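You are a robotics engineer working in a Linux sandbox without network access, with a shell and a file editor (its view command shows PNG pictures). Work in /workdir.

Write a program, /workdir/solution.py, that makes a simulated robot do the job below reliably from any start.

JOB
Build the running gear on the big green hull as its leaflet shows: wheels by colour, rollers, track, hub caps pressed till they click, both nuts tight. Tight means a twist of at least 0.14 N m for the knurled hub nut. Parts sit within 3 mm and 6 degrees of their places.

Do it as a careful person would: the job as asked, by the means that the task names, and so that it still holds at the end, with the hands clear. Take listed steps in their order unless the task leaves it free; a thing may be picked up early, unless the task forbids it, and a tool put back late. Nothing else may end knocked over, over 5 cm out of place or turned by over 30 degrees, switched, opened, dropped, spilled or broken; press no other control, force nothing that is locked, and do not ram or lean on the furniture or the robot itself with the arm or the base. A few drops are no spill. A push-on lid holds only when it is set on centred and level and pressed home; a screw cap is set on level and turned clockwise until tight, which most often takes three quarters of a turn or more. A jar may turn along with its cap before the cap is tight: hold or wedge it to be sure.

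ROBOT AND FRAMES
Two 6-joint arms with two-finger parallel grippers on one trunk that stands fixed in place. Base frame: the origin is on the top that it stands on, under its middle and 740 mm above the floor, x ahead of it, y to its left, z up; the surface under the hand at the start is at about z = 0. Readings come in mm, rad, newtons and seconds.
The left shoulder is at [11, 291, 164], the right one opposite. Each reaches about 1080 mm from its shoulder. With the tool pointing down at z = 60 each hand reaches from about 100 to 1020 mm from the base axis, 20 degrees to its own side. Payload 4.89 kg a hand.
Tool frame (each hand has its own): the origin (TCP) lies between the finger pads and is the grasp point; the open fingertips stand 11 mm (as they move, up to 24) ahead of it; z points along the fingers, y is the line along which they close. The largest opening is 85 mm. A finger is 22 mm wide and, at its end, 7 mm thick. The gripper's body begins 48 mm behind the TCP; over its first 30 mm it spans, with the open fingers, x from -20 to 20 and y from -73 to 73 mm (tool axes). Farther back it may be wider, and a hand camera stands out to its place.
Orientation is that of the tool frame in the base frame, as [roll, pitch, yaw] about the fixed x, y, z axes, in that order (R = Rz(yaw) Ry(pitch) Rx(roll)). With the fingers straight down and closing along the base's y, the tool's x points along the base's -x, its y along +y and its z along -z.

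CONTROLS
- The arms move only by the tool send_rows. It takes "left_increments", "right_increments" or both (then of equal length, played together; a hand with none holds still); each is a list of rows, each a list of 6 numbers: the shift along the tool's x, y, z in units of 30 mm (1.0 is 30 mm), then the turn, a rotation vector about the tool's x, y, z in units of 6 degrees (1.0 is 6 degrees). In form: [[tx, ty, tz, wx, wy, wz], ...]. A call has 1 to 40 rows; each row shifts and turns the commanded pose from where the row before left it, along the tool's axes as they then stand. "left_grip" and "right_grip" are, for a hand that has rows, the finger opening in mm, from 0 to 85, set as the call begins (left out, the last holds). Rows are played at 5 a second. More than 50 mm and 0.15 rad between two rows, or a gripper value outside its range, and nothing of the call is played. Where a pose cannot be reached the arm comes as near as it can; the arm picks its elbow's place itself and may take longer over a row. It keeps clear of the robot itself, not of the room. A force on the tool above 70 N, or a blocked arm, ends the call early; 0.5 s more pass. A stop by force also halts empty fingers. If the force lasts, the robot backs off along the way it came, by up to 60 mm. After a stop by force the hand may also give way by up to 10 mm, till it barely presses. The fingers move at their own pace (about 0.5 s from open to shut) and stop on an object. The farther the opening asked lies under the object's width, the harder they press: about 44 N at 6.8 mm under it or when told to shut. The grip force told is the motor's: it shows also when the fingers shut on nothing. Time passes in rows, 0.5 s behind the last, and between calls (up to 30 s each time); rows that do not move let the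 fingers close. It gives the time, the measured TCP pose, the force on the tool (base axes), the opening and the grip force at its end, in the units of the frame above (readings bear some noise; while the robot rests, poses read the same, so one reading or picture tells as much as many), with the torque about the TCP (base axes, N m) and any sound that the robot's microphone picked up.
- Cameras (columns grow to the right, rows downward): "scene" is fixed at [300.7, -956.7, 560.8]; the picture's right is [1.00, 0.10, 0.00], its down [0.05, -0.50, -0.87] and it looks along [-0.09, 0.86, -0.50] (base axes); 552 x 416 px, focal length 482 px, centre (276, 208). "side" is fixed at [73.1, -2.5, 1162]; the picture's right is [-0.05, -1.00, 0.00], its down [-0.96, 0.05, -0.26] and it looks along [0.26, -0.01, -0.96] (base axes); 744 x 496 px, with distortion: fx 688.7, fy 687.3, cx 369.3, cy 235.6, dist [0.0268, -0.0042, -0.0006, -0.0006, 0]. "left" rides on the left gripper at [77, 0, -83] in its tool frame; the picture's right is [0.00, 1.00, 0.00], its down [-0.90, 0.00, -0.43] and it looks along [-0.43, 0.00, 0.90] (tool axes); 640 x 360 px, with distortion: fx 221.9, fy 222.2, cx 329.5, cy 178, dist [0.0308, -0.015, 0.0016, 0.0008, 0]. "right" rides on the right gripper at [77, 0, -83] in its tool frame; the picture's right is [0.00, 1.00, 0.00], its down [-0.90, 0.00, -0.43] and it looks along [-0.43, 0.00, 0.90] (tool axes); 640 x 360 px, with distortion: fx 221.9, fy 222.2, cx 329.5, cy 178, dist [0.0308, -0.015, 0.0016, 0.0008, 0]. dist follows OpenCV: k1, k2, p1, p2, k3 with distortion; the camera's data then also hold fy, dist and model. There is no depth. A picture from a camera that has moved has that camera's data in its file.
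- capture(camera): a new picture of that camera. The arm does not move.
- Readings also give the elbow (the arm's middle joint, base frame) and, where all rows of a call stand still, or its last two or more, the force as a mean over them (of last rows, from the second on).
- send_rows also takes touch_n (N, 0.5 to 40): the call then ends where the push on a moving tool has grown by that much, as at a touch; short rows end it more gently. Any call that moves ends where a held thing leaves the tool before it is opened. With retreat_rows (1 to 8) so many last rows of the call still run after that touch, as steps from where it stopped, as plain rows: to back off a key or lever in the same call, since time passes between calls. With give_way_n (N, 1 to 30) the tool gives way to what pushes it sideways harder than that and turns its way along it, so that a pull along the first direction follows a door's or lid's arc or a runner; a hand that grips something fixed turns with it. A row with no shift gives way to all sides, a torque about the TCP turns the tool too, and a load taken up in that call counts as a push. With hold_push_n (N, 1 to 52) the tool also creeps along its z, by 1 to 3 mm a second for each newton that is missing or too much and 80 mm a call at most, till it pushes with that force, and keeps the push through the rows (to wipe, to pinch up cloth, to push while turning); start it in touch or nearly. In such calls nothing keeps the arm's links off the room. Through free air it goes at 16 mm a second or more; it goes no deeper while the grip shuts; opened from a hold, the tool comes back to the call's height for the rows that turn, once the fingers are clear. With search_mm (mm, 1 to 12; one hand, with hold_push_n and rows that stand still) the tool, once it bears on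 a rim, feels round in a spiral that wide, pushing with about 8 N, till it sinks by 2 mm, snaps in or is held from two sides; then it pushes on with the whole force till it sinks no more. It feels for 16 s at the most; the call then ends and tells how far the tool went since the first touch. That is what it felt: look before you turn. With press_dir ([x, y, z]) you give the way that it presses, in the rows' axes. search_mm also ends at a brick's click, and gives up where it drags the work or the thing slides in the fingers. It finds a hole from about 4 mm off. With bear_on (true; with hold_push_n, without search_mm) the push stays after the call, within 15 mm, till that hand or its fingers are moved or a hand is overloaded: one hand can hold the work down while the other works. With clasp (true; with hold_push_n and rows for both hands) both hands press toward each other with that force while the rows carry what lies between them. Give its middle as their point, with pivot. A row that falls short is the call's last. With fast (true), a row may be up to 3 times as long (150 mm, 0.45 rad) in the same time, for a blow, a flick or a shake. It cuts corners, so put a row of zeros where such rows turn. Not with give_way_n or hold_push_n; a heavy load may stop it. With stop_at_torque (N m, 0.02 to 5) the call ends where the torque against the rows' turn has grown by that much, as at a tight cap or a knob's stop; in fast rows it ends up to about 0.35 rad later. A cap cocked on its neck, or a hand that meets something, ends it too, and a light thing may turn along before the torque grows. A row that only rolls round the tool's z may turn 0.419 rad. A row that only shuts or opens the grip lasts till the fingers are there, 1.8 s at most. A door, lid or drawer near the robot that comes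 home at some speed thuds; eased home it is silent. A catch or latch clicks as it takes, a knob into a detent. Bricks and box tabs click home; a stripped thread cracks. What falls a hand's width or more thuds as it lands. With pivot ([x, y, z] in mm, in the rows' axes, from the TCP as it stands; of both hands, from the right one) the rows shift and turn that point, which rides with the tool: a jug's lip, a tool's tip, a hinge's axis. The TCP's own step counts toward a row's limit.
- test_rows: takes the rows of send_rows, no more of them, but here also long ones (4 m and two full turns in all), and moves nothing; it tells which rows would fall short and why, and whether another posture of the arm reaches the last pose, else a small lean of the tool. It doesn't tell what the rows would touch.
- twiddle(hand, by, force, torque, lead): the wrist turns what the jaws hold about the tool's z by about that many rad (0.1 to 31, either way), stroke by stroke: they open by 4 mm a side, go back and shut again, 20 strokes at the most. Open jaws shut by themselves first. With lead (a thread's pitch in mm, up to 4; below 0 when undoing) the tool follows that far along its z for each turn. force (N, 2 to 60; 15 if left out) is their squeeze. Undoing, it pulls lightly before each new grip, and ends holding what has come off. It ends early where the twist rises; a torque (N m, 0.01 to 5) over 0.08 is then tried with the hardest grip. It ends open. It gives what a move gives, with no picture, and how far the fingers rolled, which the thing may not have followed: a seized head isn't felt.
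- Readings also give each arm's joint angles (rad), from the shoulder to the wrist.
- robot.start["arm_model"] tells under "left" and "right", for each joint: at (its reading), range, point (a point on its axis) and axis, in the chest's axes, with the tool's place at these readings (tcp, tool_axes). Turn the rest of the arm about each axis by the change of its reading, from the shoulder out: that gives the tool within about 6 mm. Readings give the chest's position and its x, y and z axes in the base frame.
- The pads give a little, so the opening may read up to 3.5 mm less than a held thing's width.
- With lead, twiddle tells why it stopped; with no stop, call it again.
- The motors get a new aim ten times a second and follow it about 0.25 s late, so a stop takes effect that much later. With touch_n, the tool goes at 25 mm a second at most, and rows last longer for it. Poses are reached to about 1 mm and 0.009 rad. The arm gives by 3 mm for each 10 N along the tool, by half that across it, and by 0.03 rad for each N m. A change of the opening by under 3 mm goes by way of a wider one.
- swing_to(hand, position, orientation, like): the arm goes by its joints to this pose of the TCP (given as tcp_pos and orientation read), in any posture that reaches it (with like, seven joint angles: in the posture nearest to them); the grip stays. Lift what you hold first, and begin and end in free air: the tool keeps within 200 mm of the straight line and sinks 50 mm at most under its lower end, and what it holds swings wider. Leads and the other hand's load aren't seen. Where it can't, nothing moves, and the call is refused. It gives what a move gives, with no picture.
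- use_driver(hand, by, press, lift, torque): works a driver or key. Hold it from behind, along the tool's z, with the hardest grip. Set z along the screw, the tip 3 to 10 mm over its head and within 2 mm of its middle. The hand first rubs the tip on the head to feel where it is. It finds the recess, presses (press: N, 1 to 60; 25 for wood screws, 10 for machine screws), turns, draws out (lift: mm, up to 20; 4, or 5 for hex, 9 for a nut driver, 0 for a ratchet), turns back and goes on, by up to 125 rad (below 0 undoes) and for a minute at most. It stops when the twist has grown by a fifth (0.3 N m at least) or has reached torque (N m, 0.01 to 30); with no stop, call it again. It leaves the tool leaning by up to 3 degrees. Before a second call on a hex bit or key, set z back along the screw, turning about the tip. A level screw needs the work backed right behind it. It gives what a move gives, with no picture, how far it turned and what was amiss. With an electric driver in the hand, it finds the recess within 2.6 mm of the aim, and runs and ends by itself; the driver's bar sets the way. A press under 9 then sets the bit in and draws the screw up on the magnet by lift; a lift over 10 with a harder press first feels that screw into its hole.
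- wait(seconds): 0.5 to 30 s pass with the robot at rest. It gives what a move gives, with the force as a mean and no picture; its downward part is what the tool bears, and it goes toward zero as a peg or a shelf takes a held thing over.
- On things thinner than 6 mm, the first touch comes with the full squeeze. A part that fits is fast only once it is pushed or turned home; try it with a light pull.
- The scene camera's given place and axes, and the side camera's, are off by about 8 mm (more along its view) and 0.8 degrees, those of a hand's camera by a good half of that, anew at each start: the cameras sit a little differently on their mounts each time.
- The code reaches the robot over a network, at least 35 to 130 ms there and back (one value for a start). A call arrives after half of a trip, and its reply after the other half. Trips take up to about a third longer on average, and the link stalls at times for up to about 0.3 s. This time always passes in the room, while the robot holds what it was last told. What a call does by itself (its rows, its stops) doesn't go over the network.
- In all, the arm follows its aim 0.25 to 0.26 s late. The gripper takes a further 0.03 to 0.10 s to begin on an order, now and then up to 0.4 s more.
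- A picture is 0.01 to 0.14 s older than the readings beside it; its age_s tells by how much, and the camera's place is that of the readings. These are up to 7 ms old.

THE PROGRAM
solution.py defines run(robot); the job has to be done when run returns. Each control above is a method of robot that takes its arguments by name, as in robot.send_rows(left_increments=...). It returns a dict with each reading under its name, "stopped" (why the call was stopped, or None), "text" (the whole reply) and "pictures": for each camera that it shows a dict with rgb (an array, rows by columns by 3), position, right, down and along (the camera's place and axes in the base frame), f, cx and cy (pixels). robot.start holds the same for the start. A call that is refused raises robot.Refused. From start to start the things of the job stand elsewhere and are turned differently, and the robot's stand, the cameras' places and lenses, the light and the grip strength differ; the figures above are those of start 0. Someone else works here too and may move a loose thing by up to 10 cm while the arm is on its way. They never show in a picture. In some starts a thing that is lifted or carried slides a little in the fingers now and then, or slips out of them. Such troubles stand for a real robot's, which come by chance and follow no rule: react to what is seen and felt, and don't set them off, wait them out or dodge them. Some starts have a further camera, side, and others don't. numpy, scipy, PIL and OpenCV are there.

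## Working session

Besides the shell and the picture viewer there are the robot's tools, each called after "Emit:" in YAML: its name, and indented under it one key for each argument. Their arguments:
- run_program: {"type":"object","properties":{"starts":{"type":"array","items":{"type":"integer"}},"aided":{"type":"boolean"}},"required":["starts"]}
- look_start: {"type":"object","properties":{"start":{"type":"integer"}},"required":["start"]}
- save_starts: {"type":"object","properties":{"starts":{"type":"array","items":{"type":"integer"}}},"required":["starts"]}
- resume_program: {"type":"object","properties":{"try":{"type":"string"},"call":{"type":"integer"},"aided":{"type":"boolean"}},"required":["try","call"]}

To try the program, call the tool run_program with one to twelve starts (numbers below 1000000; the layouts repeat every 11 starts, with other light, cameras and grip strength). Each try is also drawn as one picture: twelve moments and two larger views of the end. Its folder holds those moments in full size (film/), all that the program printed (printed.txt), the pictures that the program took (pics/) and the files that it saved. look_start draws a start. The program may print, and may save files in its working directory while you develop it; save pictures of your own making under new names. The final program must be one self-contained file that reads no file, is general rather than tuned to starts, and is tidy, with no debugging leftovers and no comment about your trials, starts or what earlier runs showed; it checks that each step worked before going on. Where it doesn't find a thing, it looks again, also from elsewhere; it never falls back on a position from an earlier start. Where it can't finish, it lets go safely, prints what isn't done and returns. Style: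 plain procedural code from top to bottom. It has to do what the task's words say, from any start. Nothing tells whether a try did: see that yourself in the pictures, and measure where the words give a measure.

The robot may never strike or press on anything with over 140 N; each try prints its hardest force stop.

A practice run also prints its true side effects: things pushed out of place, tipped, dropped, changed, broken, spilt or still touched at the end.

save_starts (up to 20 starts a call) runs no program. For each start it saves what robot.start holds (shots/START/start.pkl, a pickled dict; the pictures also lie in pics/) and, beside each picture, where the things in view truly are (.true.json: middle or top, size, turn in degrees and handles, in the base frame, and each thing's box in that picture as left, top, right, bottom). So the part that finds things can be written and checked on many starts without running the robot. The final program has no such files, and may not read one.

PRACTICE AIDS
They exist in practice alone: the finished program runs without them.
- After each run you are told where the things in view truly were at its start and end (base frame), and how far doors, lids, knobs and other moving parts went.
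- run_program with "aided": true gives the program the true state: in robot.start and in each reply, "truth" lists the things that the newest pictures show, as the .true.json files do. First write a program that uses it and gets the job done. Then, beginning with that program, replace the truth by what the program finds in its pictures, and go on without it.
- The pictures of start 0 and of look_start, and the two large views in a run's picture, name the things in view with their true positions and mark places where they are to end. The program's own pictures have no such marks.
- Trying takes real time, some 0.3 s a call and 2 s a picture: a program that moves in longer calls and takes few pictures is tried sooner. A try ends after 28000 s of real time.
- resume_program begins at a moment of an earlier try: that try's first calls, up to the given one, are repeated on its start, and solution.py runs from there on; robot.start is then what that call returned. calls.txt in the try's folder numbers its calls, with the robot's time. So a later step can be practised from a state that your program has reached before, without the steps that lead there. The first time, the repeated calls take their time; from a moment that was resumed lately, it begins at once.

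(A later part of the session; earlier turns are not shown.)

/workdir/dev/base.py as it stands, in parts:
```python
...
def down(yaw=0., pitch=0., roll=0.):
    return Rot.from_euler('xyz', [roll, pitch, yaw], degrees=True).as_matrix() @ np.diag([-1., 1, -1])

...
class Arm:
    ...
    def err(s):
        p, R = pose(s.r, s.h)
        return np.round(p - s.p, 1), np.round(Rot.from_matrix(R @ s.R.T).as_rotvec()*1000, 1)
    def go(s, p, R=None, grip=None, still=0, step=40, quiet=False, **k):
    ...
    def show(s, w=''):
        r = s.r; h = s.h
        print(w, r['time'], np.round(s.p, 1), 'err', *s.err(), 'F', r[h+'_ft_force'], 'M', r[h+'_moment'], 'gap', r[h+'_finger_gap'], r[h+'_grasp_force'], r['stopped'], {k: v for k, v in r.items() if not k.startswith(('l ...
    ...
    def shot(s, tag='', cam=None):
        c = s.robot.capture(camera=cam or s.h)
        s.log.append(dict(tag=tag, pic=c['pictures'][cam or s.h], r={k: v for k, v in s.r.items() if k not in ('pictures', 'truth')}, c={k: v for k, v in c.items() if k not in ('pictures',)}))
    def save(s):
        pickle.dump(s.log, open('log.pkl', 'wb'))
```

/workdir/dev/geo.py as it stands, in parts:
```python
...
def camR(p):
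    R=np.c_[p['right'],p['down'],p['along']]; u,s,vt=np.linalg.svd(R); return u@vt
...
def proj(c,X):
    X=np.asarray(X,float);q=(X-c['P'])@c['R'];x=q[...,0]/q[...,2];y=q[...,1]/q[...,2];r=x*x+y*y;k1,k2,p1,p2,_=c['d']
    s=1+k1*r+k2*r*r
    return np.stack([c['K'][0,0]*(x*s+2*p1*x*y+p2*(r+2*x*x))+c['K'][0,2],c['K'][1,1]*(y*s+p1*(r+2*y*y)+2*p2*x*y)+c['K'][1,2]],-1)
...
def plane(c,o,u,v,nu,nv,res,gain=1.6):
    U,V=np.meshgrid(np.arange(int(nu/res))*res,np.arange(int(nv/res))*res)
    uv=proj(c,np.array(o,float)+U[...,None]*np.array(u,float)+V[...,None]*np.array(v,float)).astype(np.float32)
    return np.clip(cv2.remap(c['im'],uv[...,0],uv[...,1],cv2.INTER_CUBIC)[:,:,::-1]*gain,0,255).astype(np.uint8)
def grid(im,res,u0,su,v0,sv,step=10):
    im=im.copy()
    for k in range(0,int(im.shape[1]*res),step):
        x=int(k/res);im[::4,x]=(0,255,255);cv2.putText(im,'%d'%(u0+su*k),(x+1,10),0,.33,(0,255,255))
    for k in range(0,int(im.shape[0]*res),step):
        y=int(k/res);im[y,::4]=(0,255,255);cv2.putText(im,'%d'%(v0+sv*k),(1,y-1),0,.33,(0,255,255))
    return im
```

View /workdir/v/a.png

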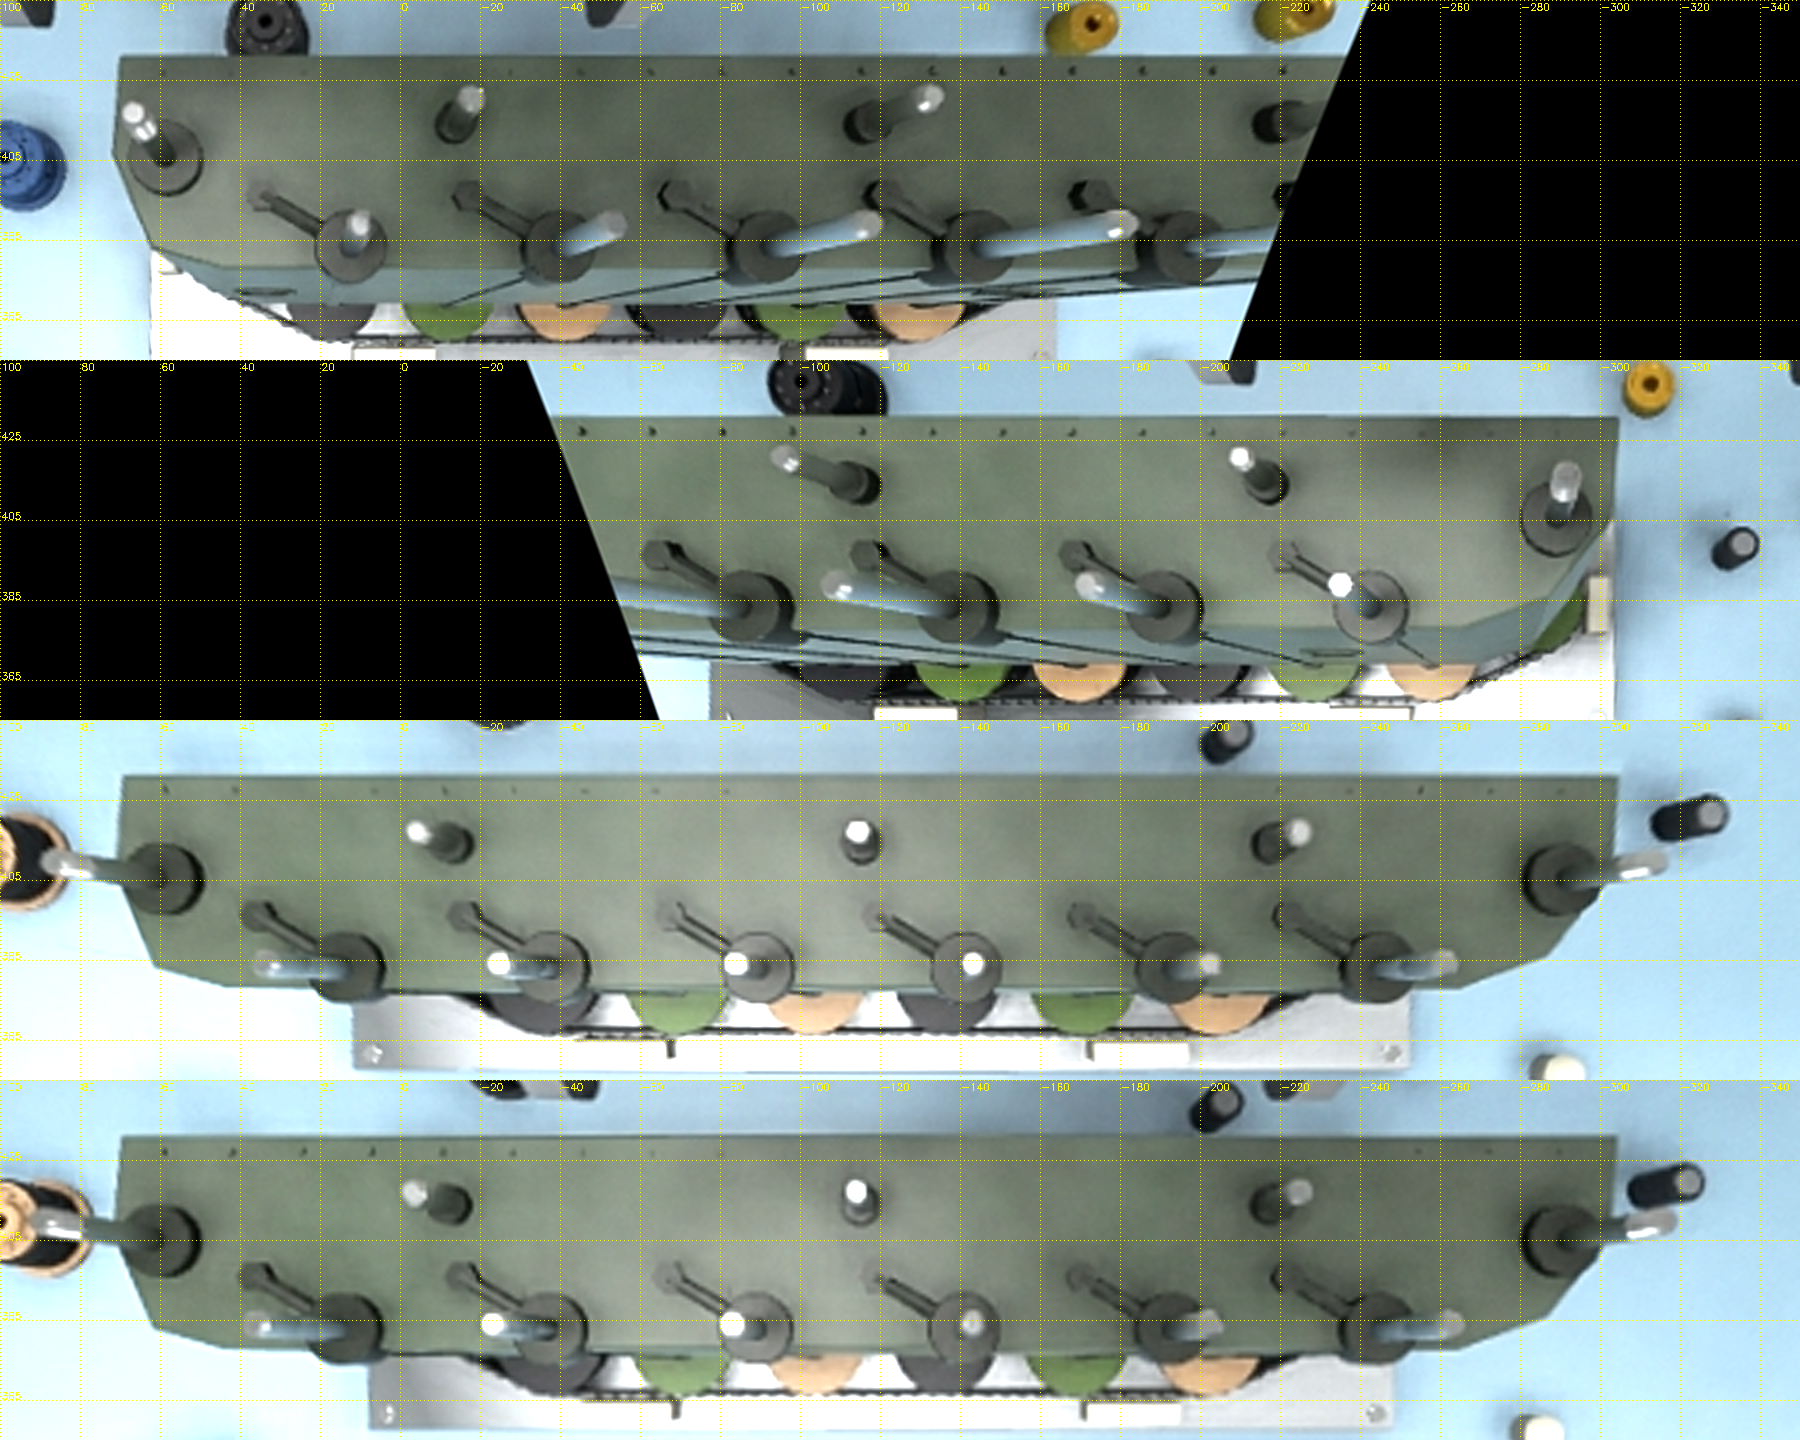

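View /workdir/v/b.png

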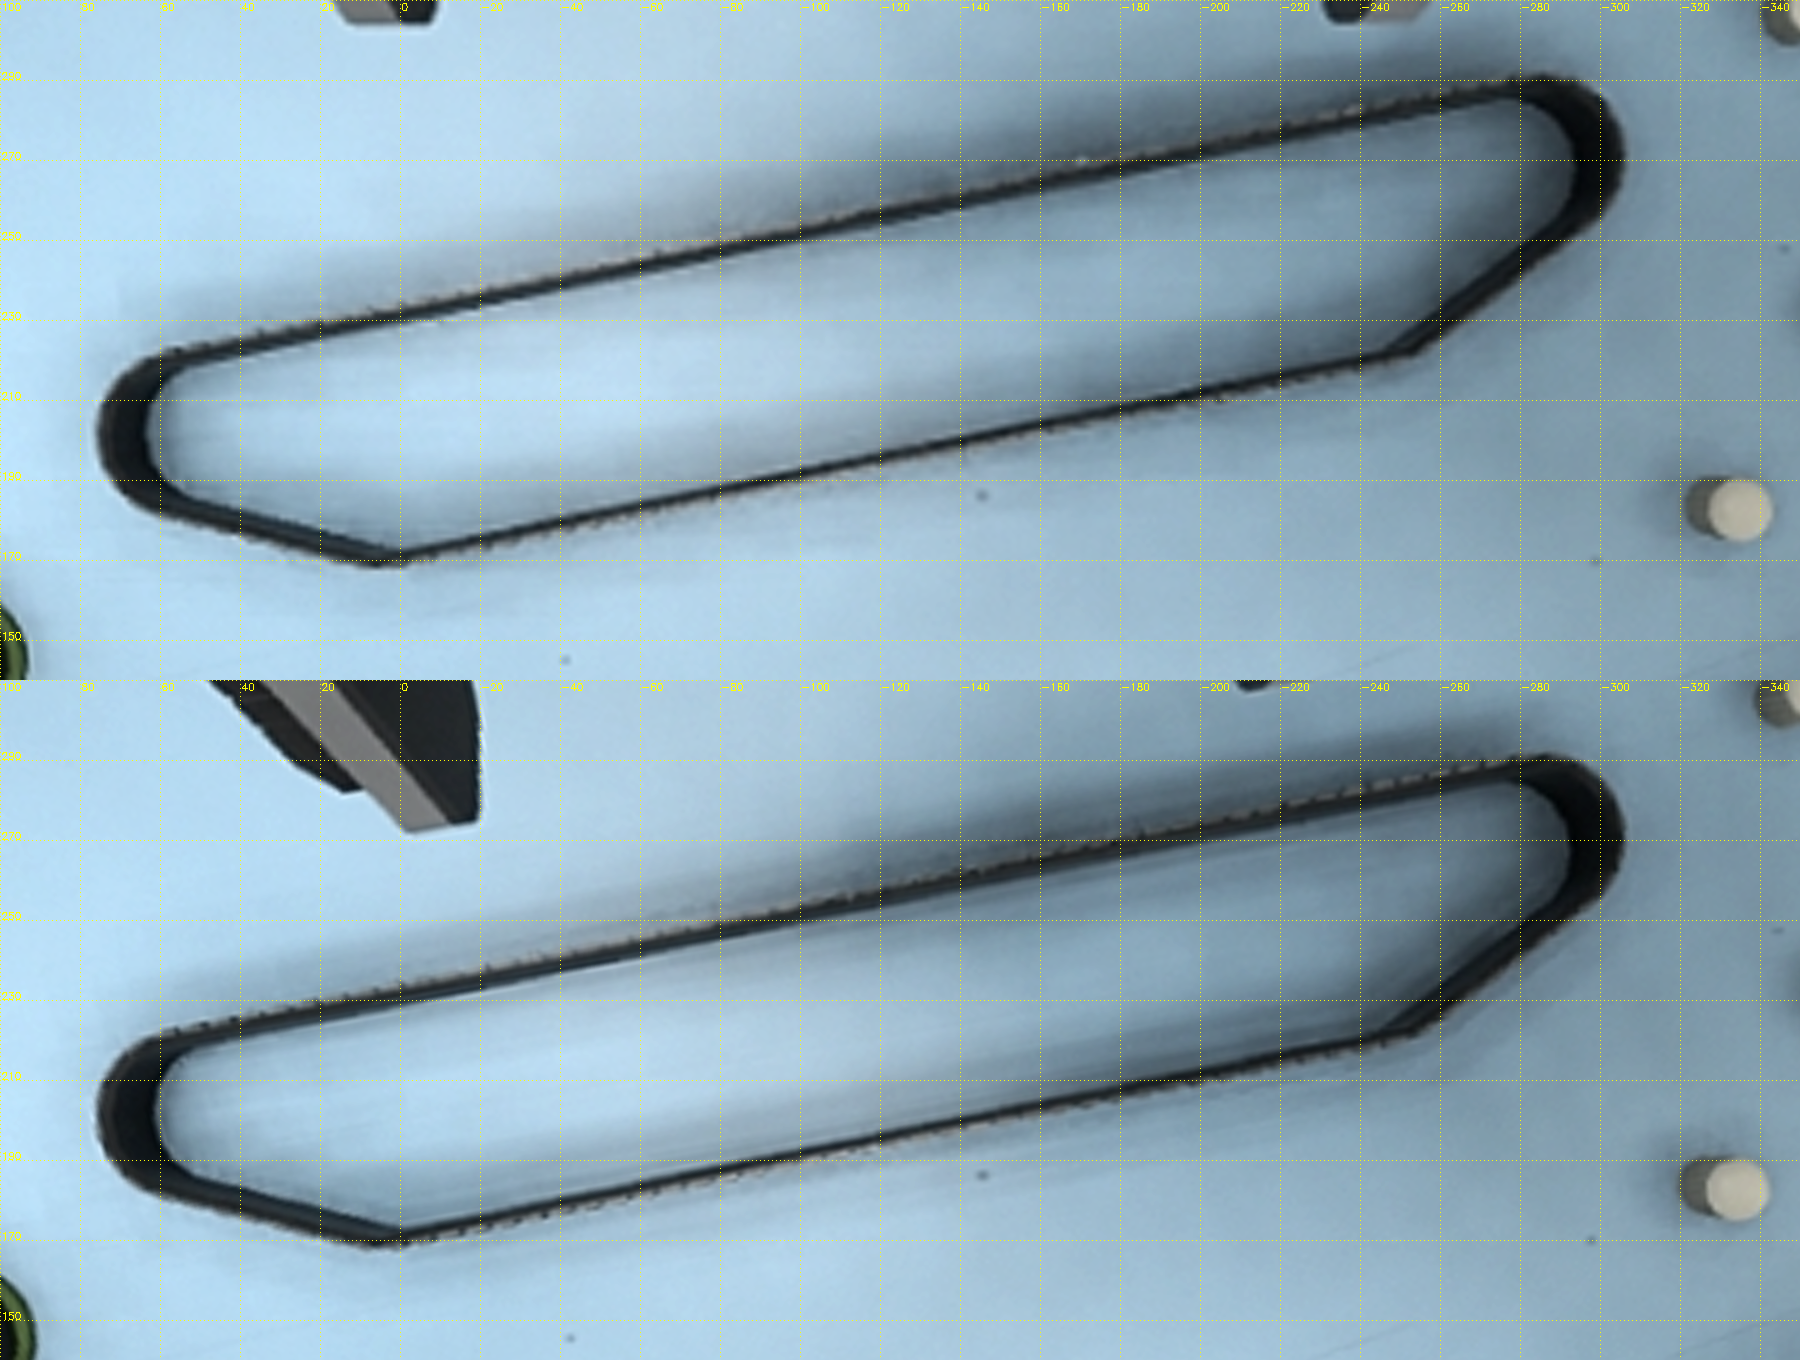

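```bash
cd /workdir; cat > dev/t1.py <<'EOF'
import sys; sys.path.insert(0,'dev')
from geo import *
HULL=np.array([[48,185],[24,187],[0,177],[-5,158],[-5,-150],[3,-172],[23,-187],[48,-188.5]],float)
def view(p):
    return dict(R=camR(p),P=np.array(p['position']),K=np.array([[p['f'],0,p['cx']-.5],[0,p['fy'],p['cy']-.5],[0,0,1]]),d=np.array(p['dist']),im=p['rgb'])
def find(c):
    res=3.;xs=np.arange(200,650,res);ys=np.arange(-950,500,res)
    X,Y=np.meshgrid(xs,ys,indexing='ij');P=np.dstack([X,Y,X*0+148])
    uv=proj(c,P).astype(np.float32);q=(P-c['P'])@c['R']
    l=np.log(cv2.GaussianBlur(c['im'],(0,0),.8).astype(np.float32)+8)
    g=l[...,1]-(l[...,0]+l[...,2])/2;g-=np.median(g)
    m=np.clip(g/0.08,0,1)
    o=cv2.remap(m,uv[...,0],uv[...,1],1)*(np.hypot(q[...,0],q[...,1])<2*q[...,2])
    o=o.astype(np.float32)
    best=(-9,)
    for a in np.arange(-20,21,1.):
        R=Rot.from_euler('z',a,degrees=True).as_matrix()[:2,:2]
        T=np.zeros((81,161),np.uint8);cv2.fillPoly(T,[np.int32(np.round(((HULL@R.T)/res+[40,80])[:,::-1]*16))],1,shift=4)
        ring=cv2.dilate(T,np.ones((11,11)))-T
        S=cv2.filter2D(o,-1,(T/T.sum()-ring/ring.sum()).astype(np.float32),borderType=0)
        i,j=np.unravel_index(S.argmax(),S.shape);best=max(best,(S.max(),xs[i],ys[j],a))
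    return np.round(best,2),o
O=[]
for i in range(11):
    s=pickle.load(open('shots/%d/start.pkl'%i,'rb'))
    for h in ('left','right'):
        b,o=find(view(s['pictures'][h]));print(i,h,b);O.append(o)
cv2.imwrite('v/a.png',np.vstack([np.hstack(O[2*i:2*i+2]) for i in range(11)])*255)
EOF
python3 dev/t1.py
```

```text
0 left [   0.48  401.   -134.     -2.  ]
0 right [   0.58  380.   -110.     -1.  ]
1 left [   0.56  380.   -440.      1.  ]
1 right [   0.35  326.   -578.     -4.  ]
2 left [  0.52 383.   -68.     0.  ]
2 right [   0.5  407.  -164.     2. ]
3 left [   0.48  383.   -212.      0.  ]
3 right [   0.2  329.  -572.   -17. ]
4 left [   0.65  389.   -206.      1.  ]
4 right [   0.22  320.   -584.      1.  ]
5 left [   0.44  377.   -113.      0.  ]
5 right [   0.47  392.   -233.      2.  ]
6 left [   0.43  398.   -143.     -2.  ]
6 right [   0.14  599.   -314.      0.  ]
7 left [   0.58  383.   -137.      0.  ]
7 right [  0.53 383.   -89.     0.  ]
8 left [   0.49  383.   -347.      2.  ]
8 right [   0.39  386.   -518.      0.  ]
9 left [  0.42 422.    73.     2.  ]
9 right [   0.38  320.   -545.     -4.  ]
10 left [  0.43 407.   -89.    -2.  ]
10 right [   0.66  383.   -110.      0.  ][ WARN:0@8.584] global loadsave.cpp:1063 imwrite_ Unsupported depth image for selected encoder is fallbacked to CV_8U.
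```

```bash
cd /workdir; cat >> dev/geo.py <<'EOF'
def view(p):
    return dict(R=camR(p),P=np.array(p['position']),K=np.array([[p['f'],0,p['cx']-.5],[0,p.get('fy',p['f']),p['cy']-.5],[0,0,1]]),d=np.array(p.get('dist',np.zeros(5))),im=p['rgb'])
EOF
cat > dev/t1.py <<'EOF'
import sys; sys.path.insert(0,'dev')
from geo import *
O=[]
for i,c in ((1,'left'),(8,'left'),(9,'left'),(8,'side'),(3,'scene'),(0,'scene')):
    s=pickle.load(open('shots/%d/start.pkl'%i,'rb'))
    O.append(grid(plane(view(s['pictures'][c]),[900,1200,0],[0,-1,0],[-1,0,0],2400,1100,2.5,1.1),2.5,1200,-1,900,-1,100))
cv2.imwrite('v/a.png',np.vstack([np.hstack(O[2*i:2*i+2]) for i in range(3)]))
EOF
python3 dev/t1.py
```

```text
(no output)
```

View /workdir/v/a.png

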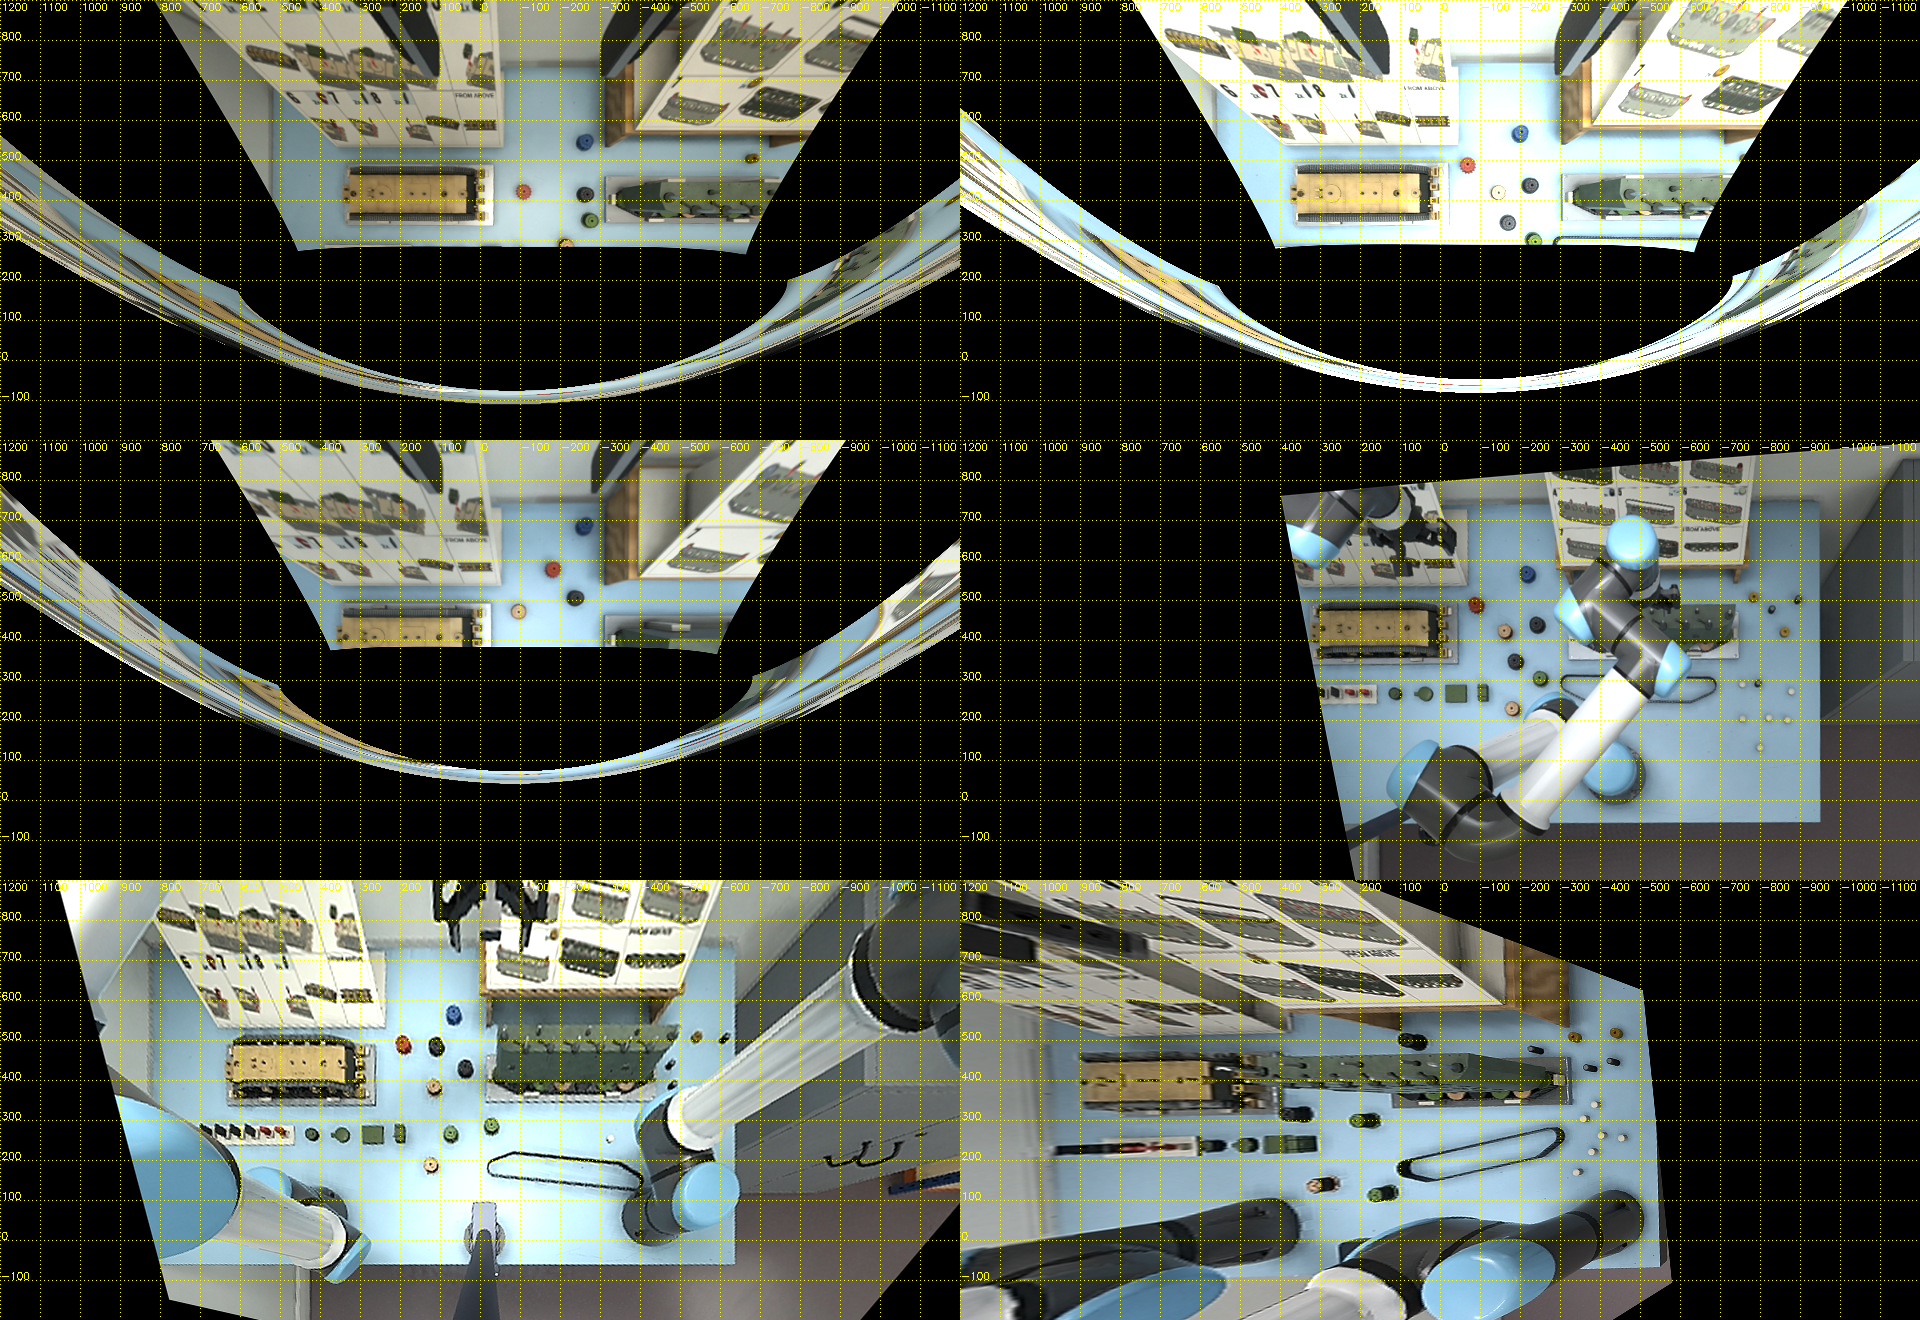

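```bash
cd /workdir; cat > dev/find0.py <<'EOF'
def camR(p):
    R=np.c_[p['right'],p['down'],p['along']]; u,s,vt=np.linalg.svd(R); return u@vt
def proj(c,X):
    X=np.asarray(X,float);q=(X-c['P'])@c['R'];x=q[...,0]/q[...,2];y=q[...,1]/q[...,2];r=x*x+y*y;k1,k2,p1,p2,_=c['d']
    s=1+k1*r+k2*r*r
    return np.stack([c['K'][0,0]*(x*s+2*p1*x*y+p2*(r+2*x*x))+c['K'][0,2],c['K'][1,1]*(y*s+p1*(r+2*y*y)+2*p2*x*y)+c['K'][1,2]],-1)
HULL=np.array([[48,185],[24,187],[0,177],[-5,158],[-5,-150],[3,-172],[23,-187],[48,-188.5]],float)
def view(p):
    return dict(R=camR(p),P=np.array(p['position']),K=np.array([[p['f'],0,p['cx']-.5],[0,p['fy'],p['cy']-.5],[0,0,1]]),d=np.array(p['dist']),im=p['rgb'])
def find(c):
    res=3.;xs=np.arange(200,650,res);ys=np.arange(-950,500,res)
    X,Y=np.meshgrid(xs,ys,indexing='ij');P=np.dstack([X,Y,X*0+148])
    uv=proj(c,P).astype(np.float32);q=(P-c['P'])@c['R']
    l=np.log(cv2.GaussianBlur(c['im'],(0,0),.8).astype(np.float32)+8)
    g=l[...,1]-(l[...,0]+l[...,2])/2;g-=np.median(g)
    m=np.clip(g/0.08,0,1)
    o=(cv2.remap(m,uv[...,0],uv[...,1],1)*(np.hypot(q[...,0],q[...,1])<2*q[...,2])).astype(np.float32)
    best=(-9,)
    for a in np.arange(-20,21,1.):
        R=Rot.from_euler('z',a,degrees=True).as_matrix()[:2,:2]
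        T=np.zeros((81,161),np.uint8);cv2.fillPoly(T,[np.int32(np.round(((HULL@R.T)/res+[40,80])[:,::-1]*16))],1,shift=4)
        ring=cv2.dilate(T,np.ones((11,11)))-T
        S=cv2.filter2D(o,-1,(T/T.sum()-ring/ring.sum()).astype(np.float32),borderType=0)
        i,j=np.unravel_index(S.argmax(),S.shape);best=max(best,(S.max(),xs[i],ys[j],a))
    return np.round(best,2)
EOF
cat dev/base.py dev/find0.py > solution.py; cat >> solution.py <<'EOF'

def run(robot):
    L = Arm(robot, 'left'); A = Arm(robot)
    L.go([400, 250, 420], down(), quiet=True)
    A.go([440, -420, 420], down(), quiet=True)
    def at(p, yaw=0, pitch=0, roll=0, tag=''):
        A.go(p, down(yaw, pitch, roll), still=3, quiet=True); A.shot(tag)
        if np.abs(A.err()[0]).max() > 4 or len(A.r) > 23: A.show(tag)
    at([440, -320, 400], 0, 10, tag='over')
    b = find(view(A.log[-1]['pic'])); print(b)
    L.go([400, min(600, b[2]+720), 420], down(), quiet=True)
    at([b[1]+85, b[2], 330], 0, 10, tag='centre')
    b = find(view(A.log[-1]['pic'])); print(b)
    x, y = b[1:3]
    at([x+30, y+60, 270], -75, 0, 0, 'cal'); at([x+40, y, 280], -35, -10, 0, 'cal'); at([x+40, y, 270], 0, 0, 25, 'cal'); at([x+70, y, 330], 0, -25, 0, 'cal'); at([x+40, y, 270], 0, 0, -25, 'cal')
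    at([x+40, y, 280], 35, -10, 0, 'cal'); at([x+30, y-60, 270], 75, 0, 0, 'cal')
    for dy in (-135, 0, 135): at([x+60, y+dy, 215], 0, 10, tag='hull')
    at([x+30, y+250, 330], 0, -20, tag='env')
    at([x+30, y+320, 300], 0, 10, tag='env')
    at([x-100, y+300, 300], 0, 10, tag='env')
    at([x-60, y, 300], 0, 20, tag='env')
    at([x+60, y-300, 300], 0, 10, tag='env')
    at([x+100, y-280, 300], 0, -10, tag='env')
    at([x+170, y-20, 330], 0, -20, tag='leaf')
    A.save()
EOF
```

```text
(no output)
```

Emit:
run_program:
  starts: [0,1,2,3,4,5,6,7,8,9,10]
  aided: true

```text
start 0: the program ran to its end; ended at 53 s after 41 calls; force stops 0; side effects: none; picture: runs/005_start0/film.png
truly, at the start (base frame, mm): road wheel middle [337.0, 326.0, 10.0], turned -165.0 degrees; road wheel middle [140.0, 126.0, 10.0], turned -51.0 degrees; road wheel middle [432.0, 238.0, 10.0], turned 128.0 degrees; road wheel middle [507.0, 42.0, 10.0], turned 69.0 degrees; road wheel middle [318.0, 162.0, 10.0], turned -13.0 degrees; road wheel middle [165.0, 268.0, 10.0], turned 171.0 degrees; idler wheel middle [445.0, 160.0, 10.0], turned 135.0 degrees; toothed drive wheel middle [591.0, 237.0, 10.0], turned -69.0 degrees; return roller middle [480.0, -253.0, 10.0], turned -127.0 degrees; return roller middle [448.0, -438.0, 10.0], turned 99.0 degrees; return roller middle [433.0, -383.0, 10.0], turned 131.0 degrees; moulded track middle [226.0, -117.0, 9.0], turned -78.0 degrees; hub cap middle [182.0, -340.0, 6.0], turned -177.0 degrees; hub cap middle [231.0, -378.0, 6.0], turned -57.0 degrees; hub cap middle [270.0, -403.0, 6.0], turned -145.0 degrees; hub cap middle [312.0, -361.0, 6.0], turned -91.0 degrees
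truly, at the end (base frame, mm): road wheel middle [337.0, 326.0, 10.0], turned -165.0 degrees; road wheel middle [140.0, 126.0, 10.0], turned -51.0 degrees; road wheel middle [432.0, 238.0, 10.0], turned 128.0 degrees; road wheel middle [507.0, 42.0, 10.0], turned 69.0 degrees; road wheel middle [318.0, 162.0, 10.0], turned -13.0 degrees; road wheel middle [165.0, 268.0, 10.0], turned 171.0 degrees; idler wheel middle [445.0, 160.0, 10.0], turned 135.0 degrees; toothed drive wheel middle [591.0, 237.0, 10.0], turned -69.0 degrees; return roller middle [480.0, -253.0, 10.0], turned -127.0 degrees; return roller middle [448.0, -438.0, 10.0], turned 99.0 degrees; return roller middle [433.0, -383.0, 10.0], turned 131.0 degrees; moulded track middle [226.0, -117.0, 9.0], turned -78.0 degrees; hub cap middle [182.0, -340.0, 6.0], turned -177.0 degrees; hub cap middle [231.0, -378.0, 6.0], turned -57.0 degrees; hub cap middle [270.0, -403.0, 6.0], turned -145.0 degrees; hub cap middle [312.0, -361.0, 6.0], turned -91.0 degrees
.8 [ 440. -320.  400.] err [ 2.5 -1.3  0.5] [-1.6 -3.5 -0.3] F [0.2, 0.2, 0.4] M [0.01, -0.01, 0.0] gap 85.3 0.0 None {}
[   0.58  380.   -113.     -1.  ]
centre 10.1 [ 465. -113.  330.] err [-0.7  0.4  0.2] [-1.6 -3.5  1.9] F [0.2, -0.2, 0.3] M [-0.04, 0.01, 0.01] gap 85.3 0.1 None {}
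[   0.58  383.   -116.      0.  ]
cal 14.0 [413. -56. 270.] err [-0.1 -1.  -0.5] [ 2.3 -1.   0.4] F [-0.8, -0.1, 0.7] M [-0.01, -0.04, 0.01] gap 85.3 0.0 None {}
cal 16.4 [ 423. -116.  280.] err [ 0.4 -0.7  0.8] [-2.8 -4.7  0.3] F [-0.7, 0.5, 0.9] M [0.0, -0.02, 0.01] gap 85.3 0.1 None {}
cal 19.0 [ 423. -116.  270.] err [ 0.1 -0.5 -0.2] [ 0.3 -2.  -1.6] F [0.4, 0.2, -0.4] M [0.01, -0.03, -0.01] gap 85.3 0.1 None {}
cal 21.5 [ 453. -116.  330.] err [ 0.1 -0.8  0.5] [ 4.2 -3.7  0.4] F [0.1, -0.3, 0.2] M [-0.05, 0.01, 0.02] gap 85.3 0.0 None {}
cal 23.9 [ 423. -116.  270.] err [-1.1 -0.6  1. ] [ 1.7 -0.  -3.6] F [0.2, -0.7, 0.9] M [0.02, 0.04, 0.02] gap 85.3 0.0 None {}
cal 26.5 [ 423. -116.  280.] err [-0.6 -0.7  0.4] [-2.2  0.4 -0.5] F [0.4, -0.2, 0.2] M [0.01, -0.03, -0.01] gap 85.3 0.0 None {}
cal 29.0 [ 413. -176.  270.] err [0.3 0.  0.3] [-2.3 -1.  -2.4] F [-0.3, -0.3, -0.4] M [0.03, 0.02, -0.01] gap 85.3 0.1 None {}
hull 32.4 [ 443. -251.  215.] err [-0.3  0.5  0.5] [-5.5 -0.5  1.4] F [-0.3, 0.5, 0.0] M [-0.01, -0.04, -0.01] gap 85.3 0.0 None {}
hull 34.4 [ 443. -116.  215.] err [-0.6  0.3  0. ] [-3.5 -0.5  1. ] F [-0.6, -0.3, 0.2] M [-0.03, -0.04, 0.0] gap 85.3 0.1 None {}
hull 36.5 [443.  19. 215.] err [-1.6 -0.4 -1.7] [-5.5 -0.5  1.4] F [-1.1, 1.1, 0.0] M [0.0, 0.01, 0.01] gap 85.3 0.0 None {}
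env 38.7 [413. 134. 330.] err [-0.9  1.2 -0.2] [-3.4 -1.9 -1.8] F [-0.5, 0.4, 0.6] M [0.0, -0.01, 0.03] gap 85.3 0.0 None {}
env 40.9 [413. 204. 300.] err [-0.9 -0.1 -1.1] [-0.4 -3.5 -1.5] F [0.5, 0.3, 0.2] M [0.04, 0.02, 0.0] gap 85.3 0.0 None {}
env 43.0 [283. 184. 300.] err [-0.4  0.6 -0.8] [-0.4 -3.5 -1.5] F [-0.5, 0.4, -0.3] M [-0.03, 0.03, -0.01] gap 85.3 0.1 None {}
env 45.8 [ 323. -116.  300.] err [-0.2  1.5  2.1] [-0.6 -2.1  0.6] F [-0.3, -0.1, -0.3] M [-0.02, 0.01, -0.01] gap 85.3 0.0 None {}
env 48.8 [ 443. -416.  300.] err [1.  0.8 0.2] [-3.5  1.5 -3. ] F [0.2, 0.1, 0.2] M [0.01, 0.03, 0.0] gap 85.3 0.0 None {}
env 50.7 [ 483. -396.  300.] err [-1.4  1.5  1. ] [ 0.6  3.5 -3.5] F [-0.1, 0.0, 0.0] M [0.02, 0.01, -0.02] gap 85.3 0.1 None {}
leaf 53.4 [ 553. -136.  330.] err [-2.3  0.4  0.2] [ 1.5  3.1 -1.1] F [-0.1, -0.2, 0.0] M [0.0, 0.02, -0.01] gap 85.3 0.0 None {}

start 1: the program ran to its end; ended at 55 s after 41 calls; force stops 0; side effects: none; picture: runs/005_start1/film.png
truly, at the start (base frame, mm): road wheel middle [174.0, -258.0, 10.0], turned -92.0 degrees; road wheel middle [149.0, -183.0, 10.0], turned 165.0 degrees; road wheel middle [290.0, -205.0, 10.0], turned -90.0 degrees; road wheel middle [417.0, -253.0, 10.0], turned -98.0 degrees; road wheel middle [353.0, -265.0, 10.0], turned -92.0 degrees; road wheel middle [151.0, -93.0, 10.0], turned 59.0 degrees; idler wheel middle [547.0, -252.0, 10.0], turned 2.0 degrees; toothed drive wheel middle [423.0, -100.0, 10.0], turned -159.0 degrees; return roller middle [304.0, -746.0, 10.0], turned -95.0 degrees; return roller middle [405.0, -804.0, 10.0], turned -21.0 degrees; return roller middle [362.0, -763.0, 10.0], turned -28.0 degrees; moulded track middle [240.0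, -513.0, 9.0], turned -91.0 degrees; hub cap middle [155.0, -633.0, 6.0], turned -171.0 degrees; hub cap middle [96.0, -771.0, 6.0], turned -124.0 degrees; hub cap middle [151.0, -726.0, 6.0], turned 95.0 degrees; hub cap middle [279.0, -810.0, 6.0], turned 69.0 degrees
truly, at the end (base frame, mm): road wheel middle [174.0, -258.0, 10.0], turned -92.0 degrees; road wheel middle [149.0, -183.0, 10.0], turned 165.0 degrees; road wheel middle [290.0, -205.0, 10.0], turned -90.0 degrees; road wheel middle [417.0, -253.0, 10.0], turned -98.0 degrees; road wheel middle [353.0, -265.0, 10.0], turned -92.0 degrees; road wheel middle [151.0, -93.0, 10.0], turned 59.0 degrees; idler wheel middle [547.0, -252.0, 10.0], turned 2.0 degrees; toothed drive wheel middle [423.0, -100.0, 10.0], turned -159.0 degrees; return roller middle [304.0, -746.0, 10.0], turned -95.0 degrees; return roller middle [405.0, -804.0, 10.0], turned -21.0 degrees; return roller middle [362.0, -763.0, 10.0], turned -28.0 degrees; moulded track middle [240.0, -513.0, 9.0], turned -91.0 degrees; hub cap middle [155.0, -633.0, 6.0], turned -171.0 degrees; hub cap middle [96.0, -771.0, 6.0], turned -124.0 degrees; hub cap middle [151.0, -726.0, 6.0], turned 95.0 degrees; hub cap middle [279.0, -810.0, 6.0], turned 69.0 degrees
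 400.] err [ 0.8 -3.1 -1.2] [-1.6  0.5  0.9] F [0.4, 1.1, -0.4] M [-0.01, -0.01, -0.02] gap 85.1 0.0 None {}
[   0.63  386.   -515.      1.  ]
centre 11.4 [ 471. -515.  330.] err [-1.  -1.6 -2.3] [-1.6  0.5 -1.3] F [-0.4, 1.2, -1.1] M [0.03, 0.0, -0.01] gap 85.1 0.0 None {}
[   0.52  386.   -518.      0.  ]
cal 15.2 [ 416. -458.  270.] err [ 0.2 -0.8 -0.8] [ 1.8  1.1 -0.6] F [0.5, 0.2, 0.7] M [-0.01, -0.03, 0.0] gap 85.1 0.1 None {}
cal 17.6 [ 426. -518.  280.] err [ 0.3 -0.3 -1.1] [-1.5 -3.2  0.4] F [0.3, -0.4, -0.4] M [0.01, 0.0, -0.01] gap 85.1 0.1 None {}
cal 20.3 [ 426. -518.  270.] err [ 0.7 -1.6 -0.8] [-1.7 -3.  -5.6] F [-0.2, 0.2, -0.1] M [-0.02, 0.02, -0.01] gap 85.1 0.1 None {}
cal 22.7 [ 456. -518.  330.] err [-0.1 -0.8 -1. ] [ 0.4  1.3 -1.4] F [0.5, 0.1, 0.1] M [0.02, 0.0, 0.0] gap 85.1 0.1 None {}
cal 25.2 [ 426. -518.  270.] err [ 1.9 -1.3  0.1] [-3.3 -6.   1.6] F [0.2, -0.2, 0.3] M [0.01, 0.0, 0.01] gap 85.1 0.0 None {}
cal 27.8 [ 426. -518.  280.] err [ 0.1 -1.7 -1.5] [ 0.7 -3.7 -3.6] F [-0.1, 0.2, 0.1] M [0.02, 0.01, 0.02] gap 85.1 0.1 None {}
cal 30.2 [ 416. -578.  270.] err [ 0.  -0.7 -0.9] [-5.8 -2.2  1.6] F [0.9, 0.1, -0.6] M [0.0, 0.0, -0.01] gap 85.1 0.0 None {}
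hull 33.7 [ 446. -653.  215.] err [1.3 0.9 0.9] [-0.6 -3.5 -0.5] F [-0.5, 0.1, -0.1] M [-0.01, -0.01, 0.01] gap 85.1 0.1 None {}
hull 35.7 [ 446. -518.  215.] err [ 1.2  1.7 -1. ] [-0.6 -3.5 -0.5] F [0.1, -0.2, 0.2] M [-0.06, -0.01, 0.01] gap 85.1 0.1 None {}
hull 37.8 [ 446. -383.  215.] err [ 0.7  2.3 -1.5] [-0.6 -3.5 -0.5] F [0.7, -0.5, -1.4] M [-0.03, -0.01, 0.01] gap 85.1 0.0 None {}
env 40.0 [ 416. -268.  330.] err [ 1.2  0.2 -0.5] [-1.5  0.1  0. ] F [-0.5, 1.8, 0.4] M [-0.01, 0.03, -0.02] gap 85.1 0.1 None {}
env 42.2 [ 416. -198.  300.] err [-0.2  0.6 -1.8] [-3.5 -1.5 -1. ] F [-0.7, -0.2, 0.8] M [0.0, 0.01, 0.02] gap 85.1 0.1 None {}
env 44.3 [ 286. -218.  300.] err [-1.6  2.5 -1.2] [-3.5 -1.5 -1. ] F [-0.1, -0.4, 0.1] M [0.03, -0.02, 0.05] gap 85.1 0.1 None {}
env 47.1 [ 326. -518.  300.] err [ 0.8  2.  -4.2] [-1.5 -6.1 -3.1] F [0.4, 0.9, 0.7] M [-0.01, -0.01, 0.02] gap 85.1 0.1 None {}
env 50.2 [ 446. -818.  300.] err [ 0.6  0.  -1.1] [-1.6 -0.5 -5.3] F [-0.1, 0.0, -0.2] M [-0.01, 0.02, 0.01] gap 85.1 0.0 None {}
env 52.0 [ 486. -798.  300.] err [ 0.  -0.9  0.2] [-1.6 -3.5  3.3] F [-0.2, -0.1, -0.2] M [0.0, -0.02, 0.0] gap 85.1 0.1 None {}
leaf 54.7 [ 556. -538.  330.] err [-1.8  2.6 -2.5] [-3.4 -1.9 -2.8] F [0.0, 0.0, 0.5] M [0.02, 0.0, -0.01] gap 85.1 0.1 None {}

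start 2: the program ran to its end; ended at 53 s after 41 calls; force stops 0; side effects: none; picture: runs/005_start2/film.png
truly, at the start (base frame, mm): road wheel middle [337.0, 353.0, 10.0], turned -117.0 degrees; road wheel middle [270.0, 194.0, 10.0], turned -112.0 degrees; road wheel middle [456.0, 357.0, 10.0], turned 38.0 degrees; road wheel middle [432.0, 208.0, 10.0], turned 54.0 degrees; road wheel middle [349.0, 214.0, 10.0], turned -85.0 degrees; road wheel middle [170.0, 207.0, 10.0], turned -77.0 degrees; idler wheel middle [622.0, 209.0, 10.0], turned 142.0 degrees; toothed drive wheel middle [612.0, 280.0, 10.0], turned -71.0 degrees; return roller middle [303.0, -274.0, 10.0], turned -170.0 degrees; return roller middle [495.0, -262.0, 10.0], turned 109.0 degrees; return roller middle [447.0, -414.0, 10.0], turned -164.0 degrees; moulded track middle [207.0, -57.0, 9.0], turned 67.0 degrees; hub cap middle [233.0, -282.0, 6.0], turned 139.0 degrees; hub cap middle [285.0, -365.0, 6.0], turned 23.0 degrees; hub cap middle [191.0, -411.0, 6.0], turned 162.0 degrees; hub cap middle [440.0, -374.0, 6.0], turned -65.0 degrees
truly, at the end (base frame, mm): road wheel middle [337.0, 353.0, 10.0], turned -117.0 degrees; road wheel middle [270.0, 194.0, 10.0], turned -112.0 degrees; road wheel middle [456.0, 357.0, 10.0], turned 38.0 degrees; road wheel middle [432.0, 208.0, 10.0], turned 54.0 degrees; road wheel middle [349.0, 214.0, 10.0], turned -85.0 degrees; road wheel middle [170.0, 207.0, 10.0], turned -77.0 degrees; idler wheel middle [622.0, 209.0, 10.0], turned 142.0 degrees; toothed drive wheel middle [612.0, 280.0, 10.0], turned -71.0 degrees; return roller middle [303.0, -274.0, 10.0], turned -170.0 degrees; return roller middle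 [495.0, -262.0, 10.0], turned 109.0 degrees; return roller middle [447.0, -414.0, 10.0], turned -164.0 degrees; moulded track middle [207.0, -57.0, 9.0], turned 67.0 degrees; hub cap middle [233.0, -282.0, 6.0], turned 139.0 degrees; hub cap middle [285.0, -365.0, 6.0], turned 23.0 degrees; hub cap middle [191.0, -411.0, 6.0], turned 162.0 degrees; hub cap middle [440.0, -374.0, 6.0], turned -65.0 degrees
over 4.8 [ 440. -320.  400.] err [-1.1  0.5 -1.4] [0.6 0.5 0.5] F [0.1, -0.4, 0.5] M [0.02, 0.03, 0.02] gap 85.2 0.0 None {}
[  0.58 383.   -71.    -1.  ]
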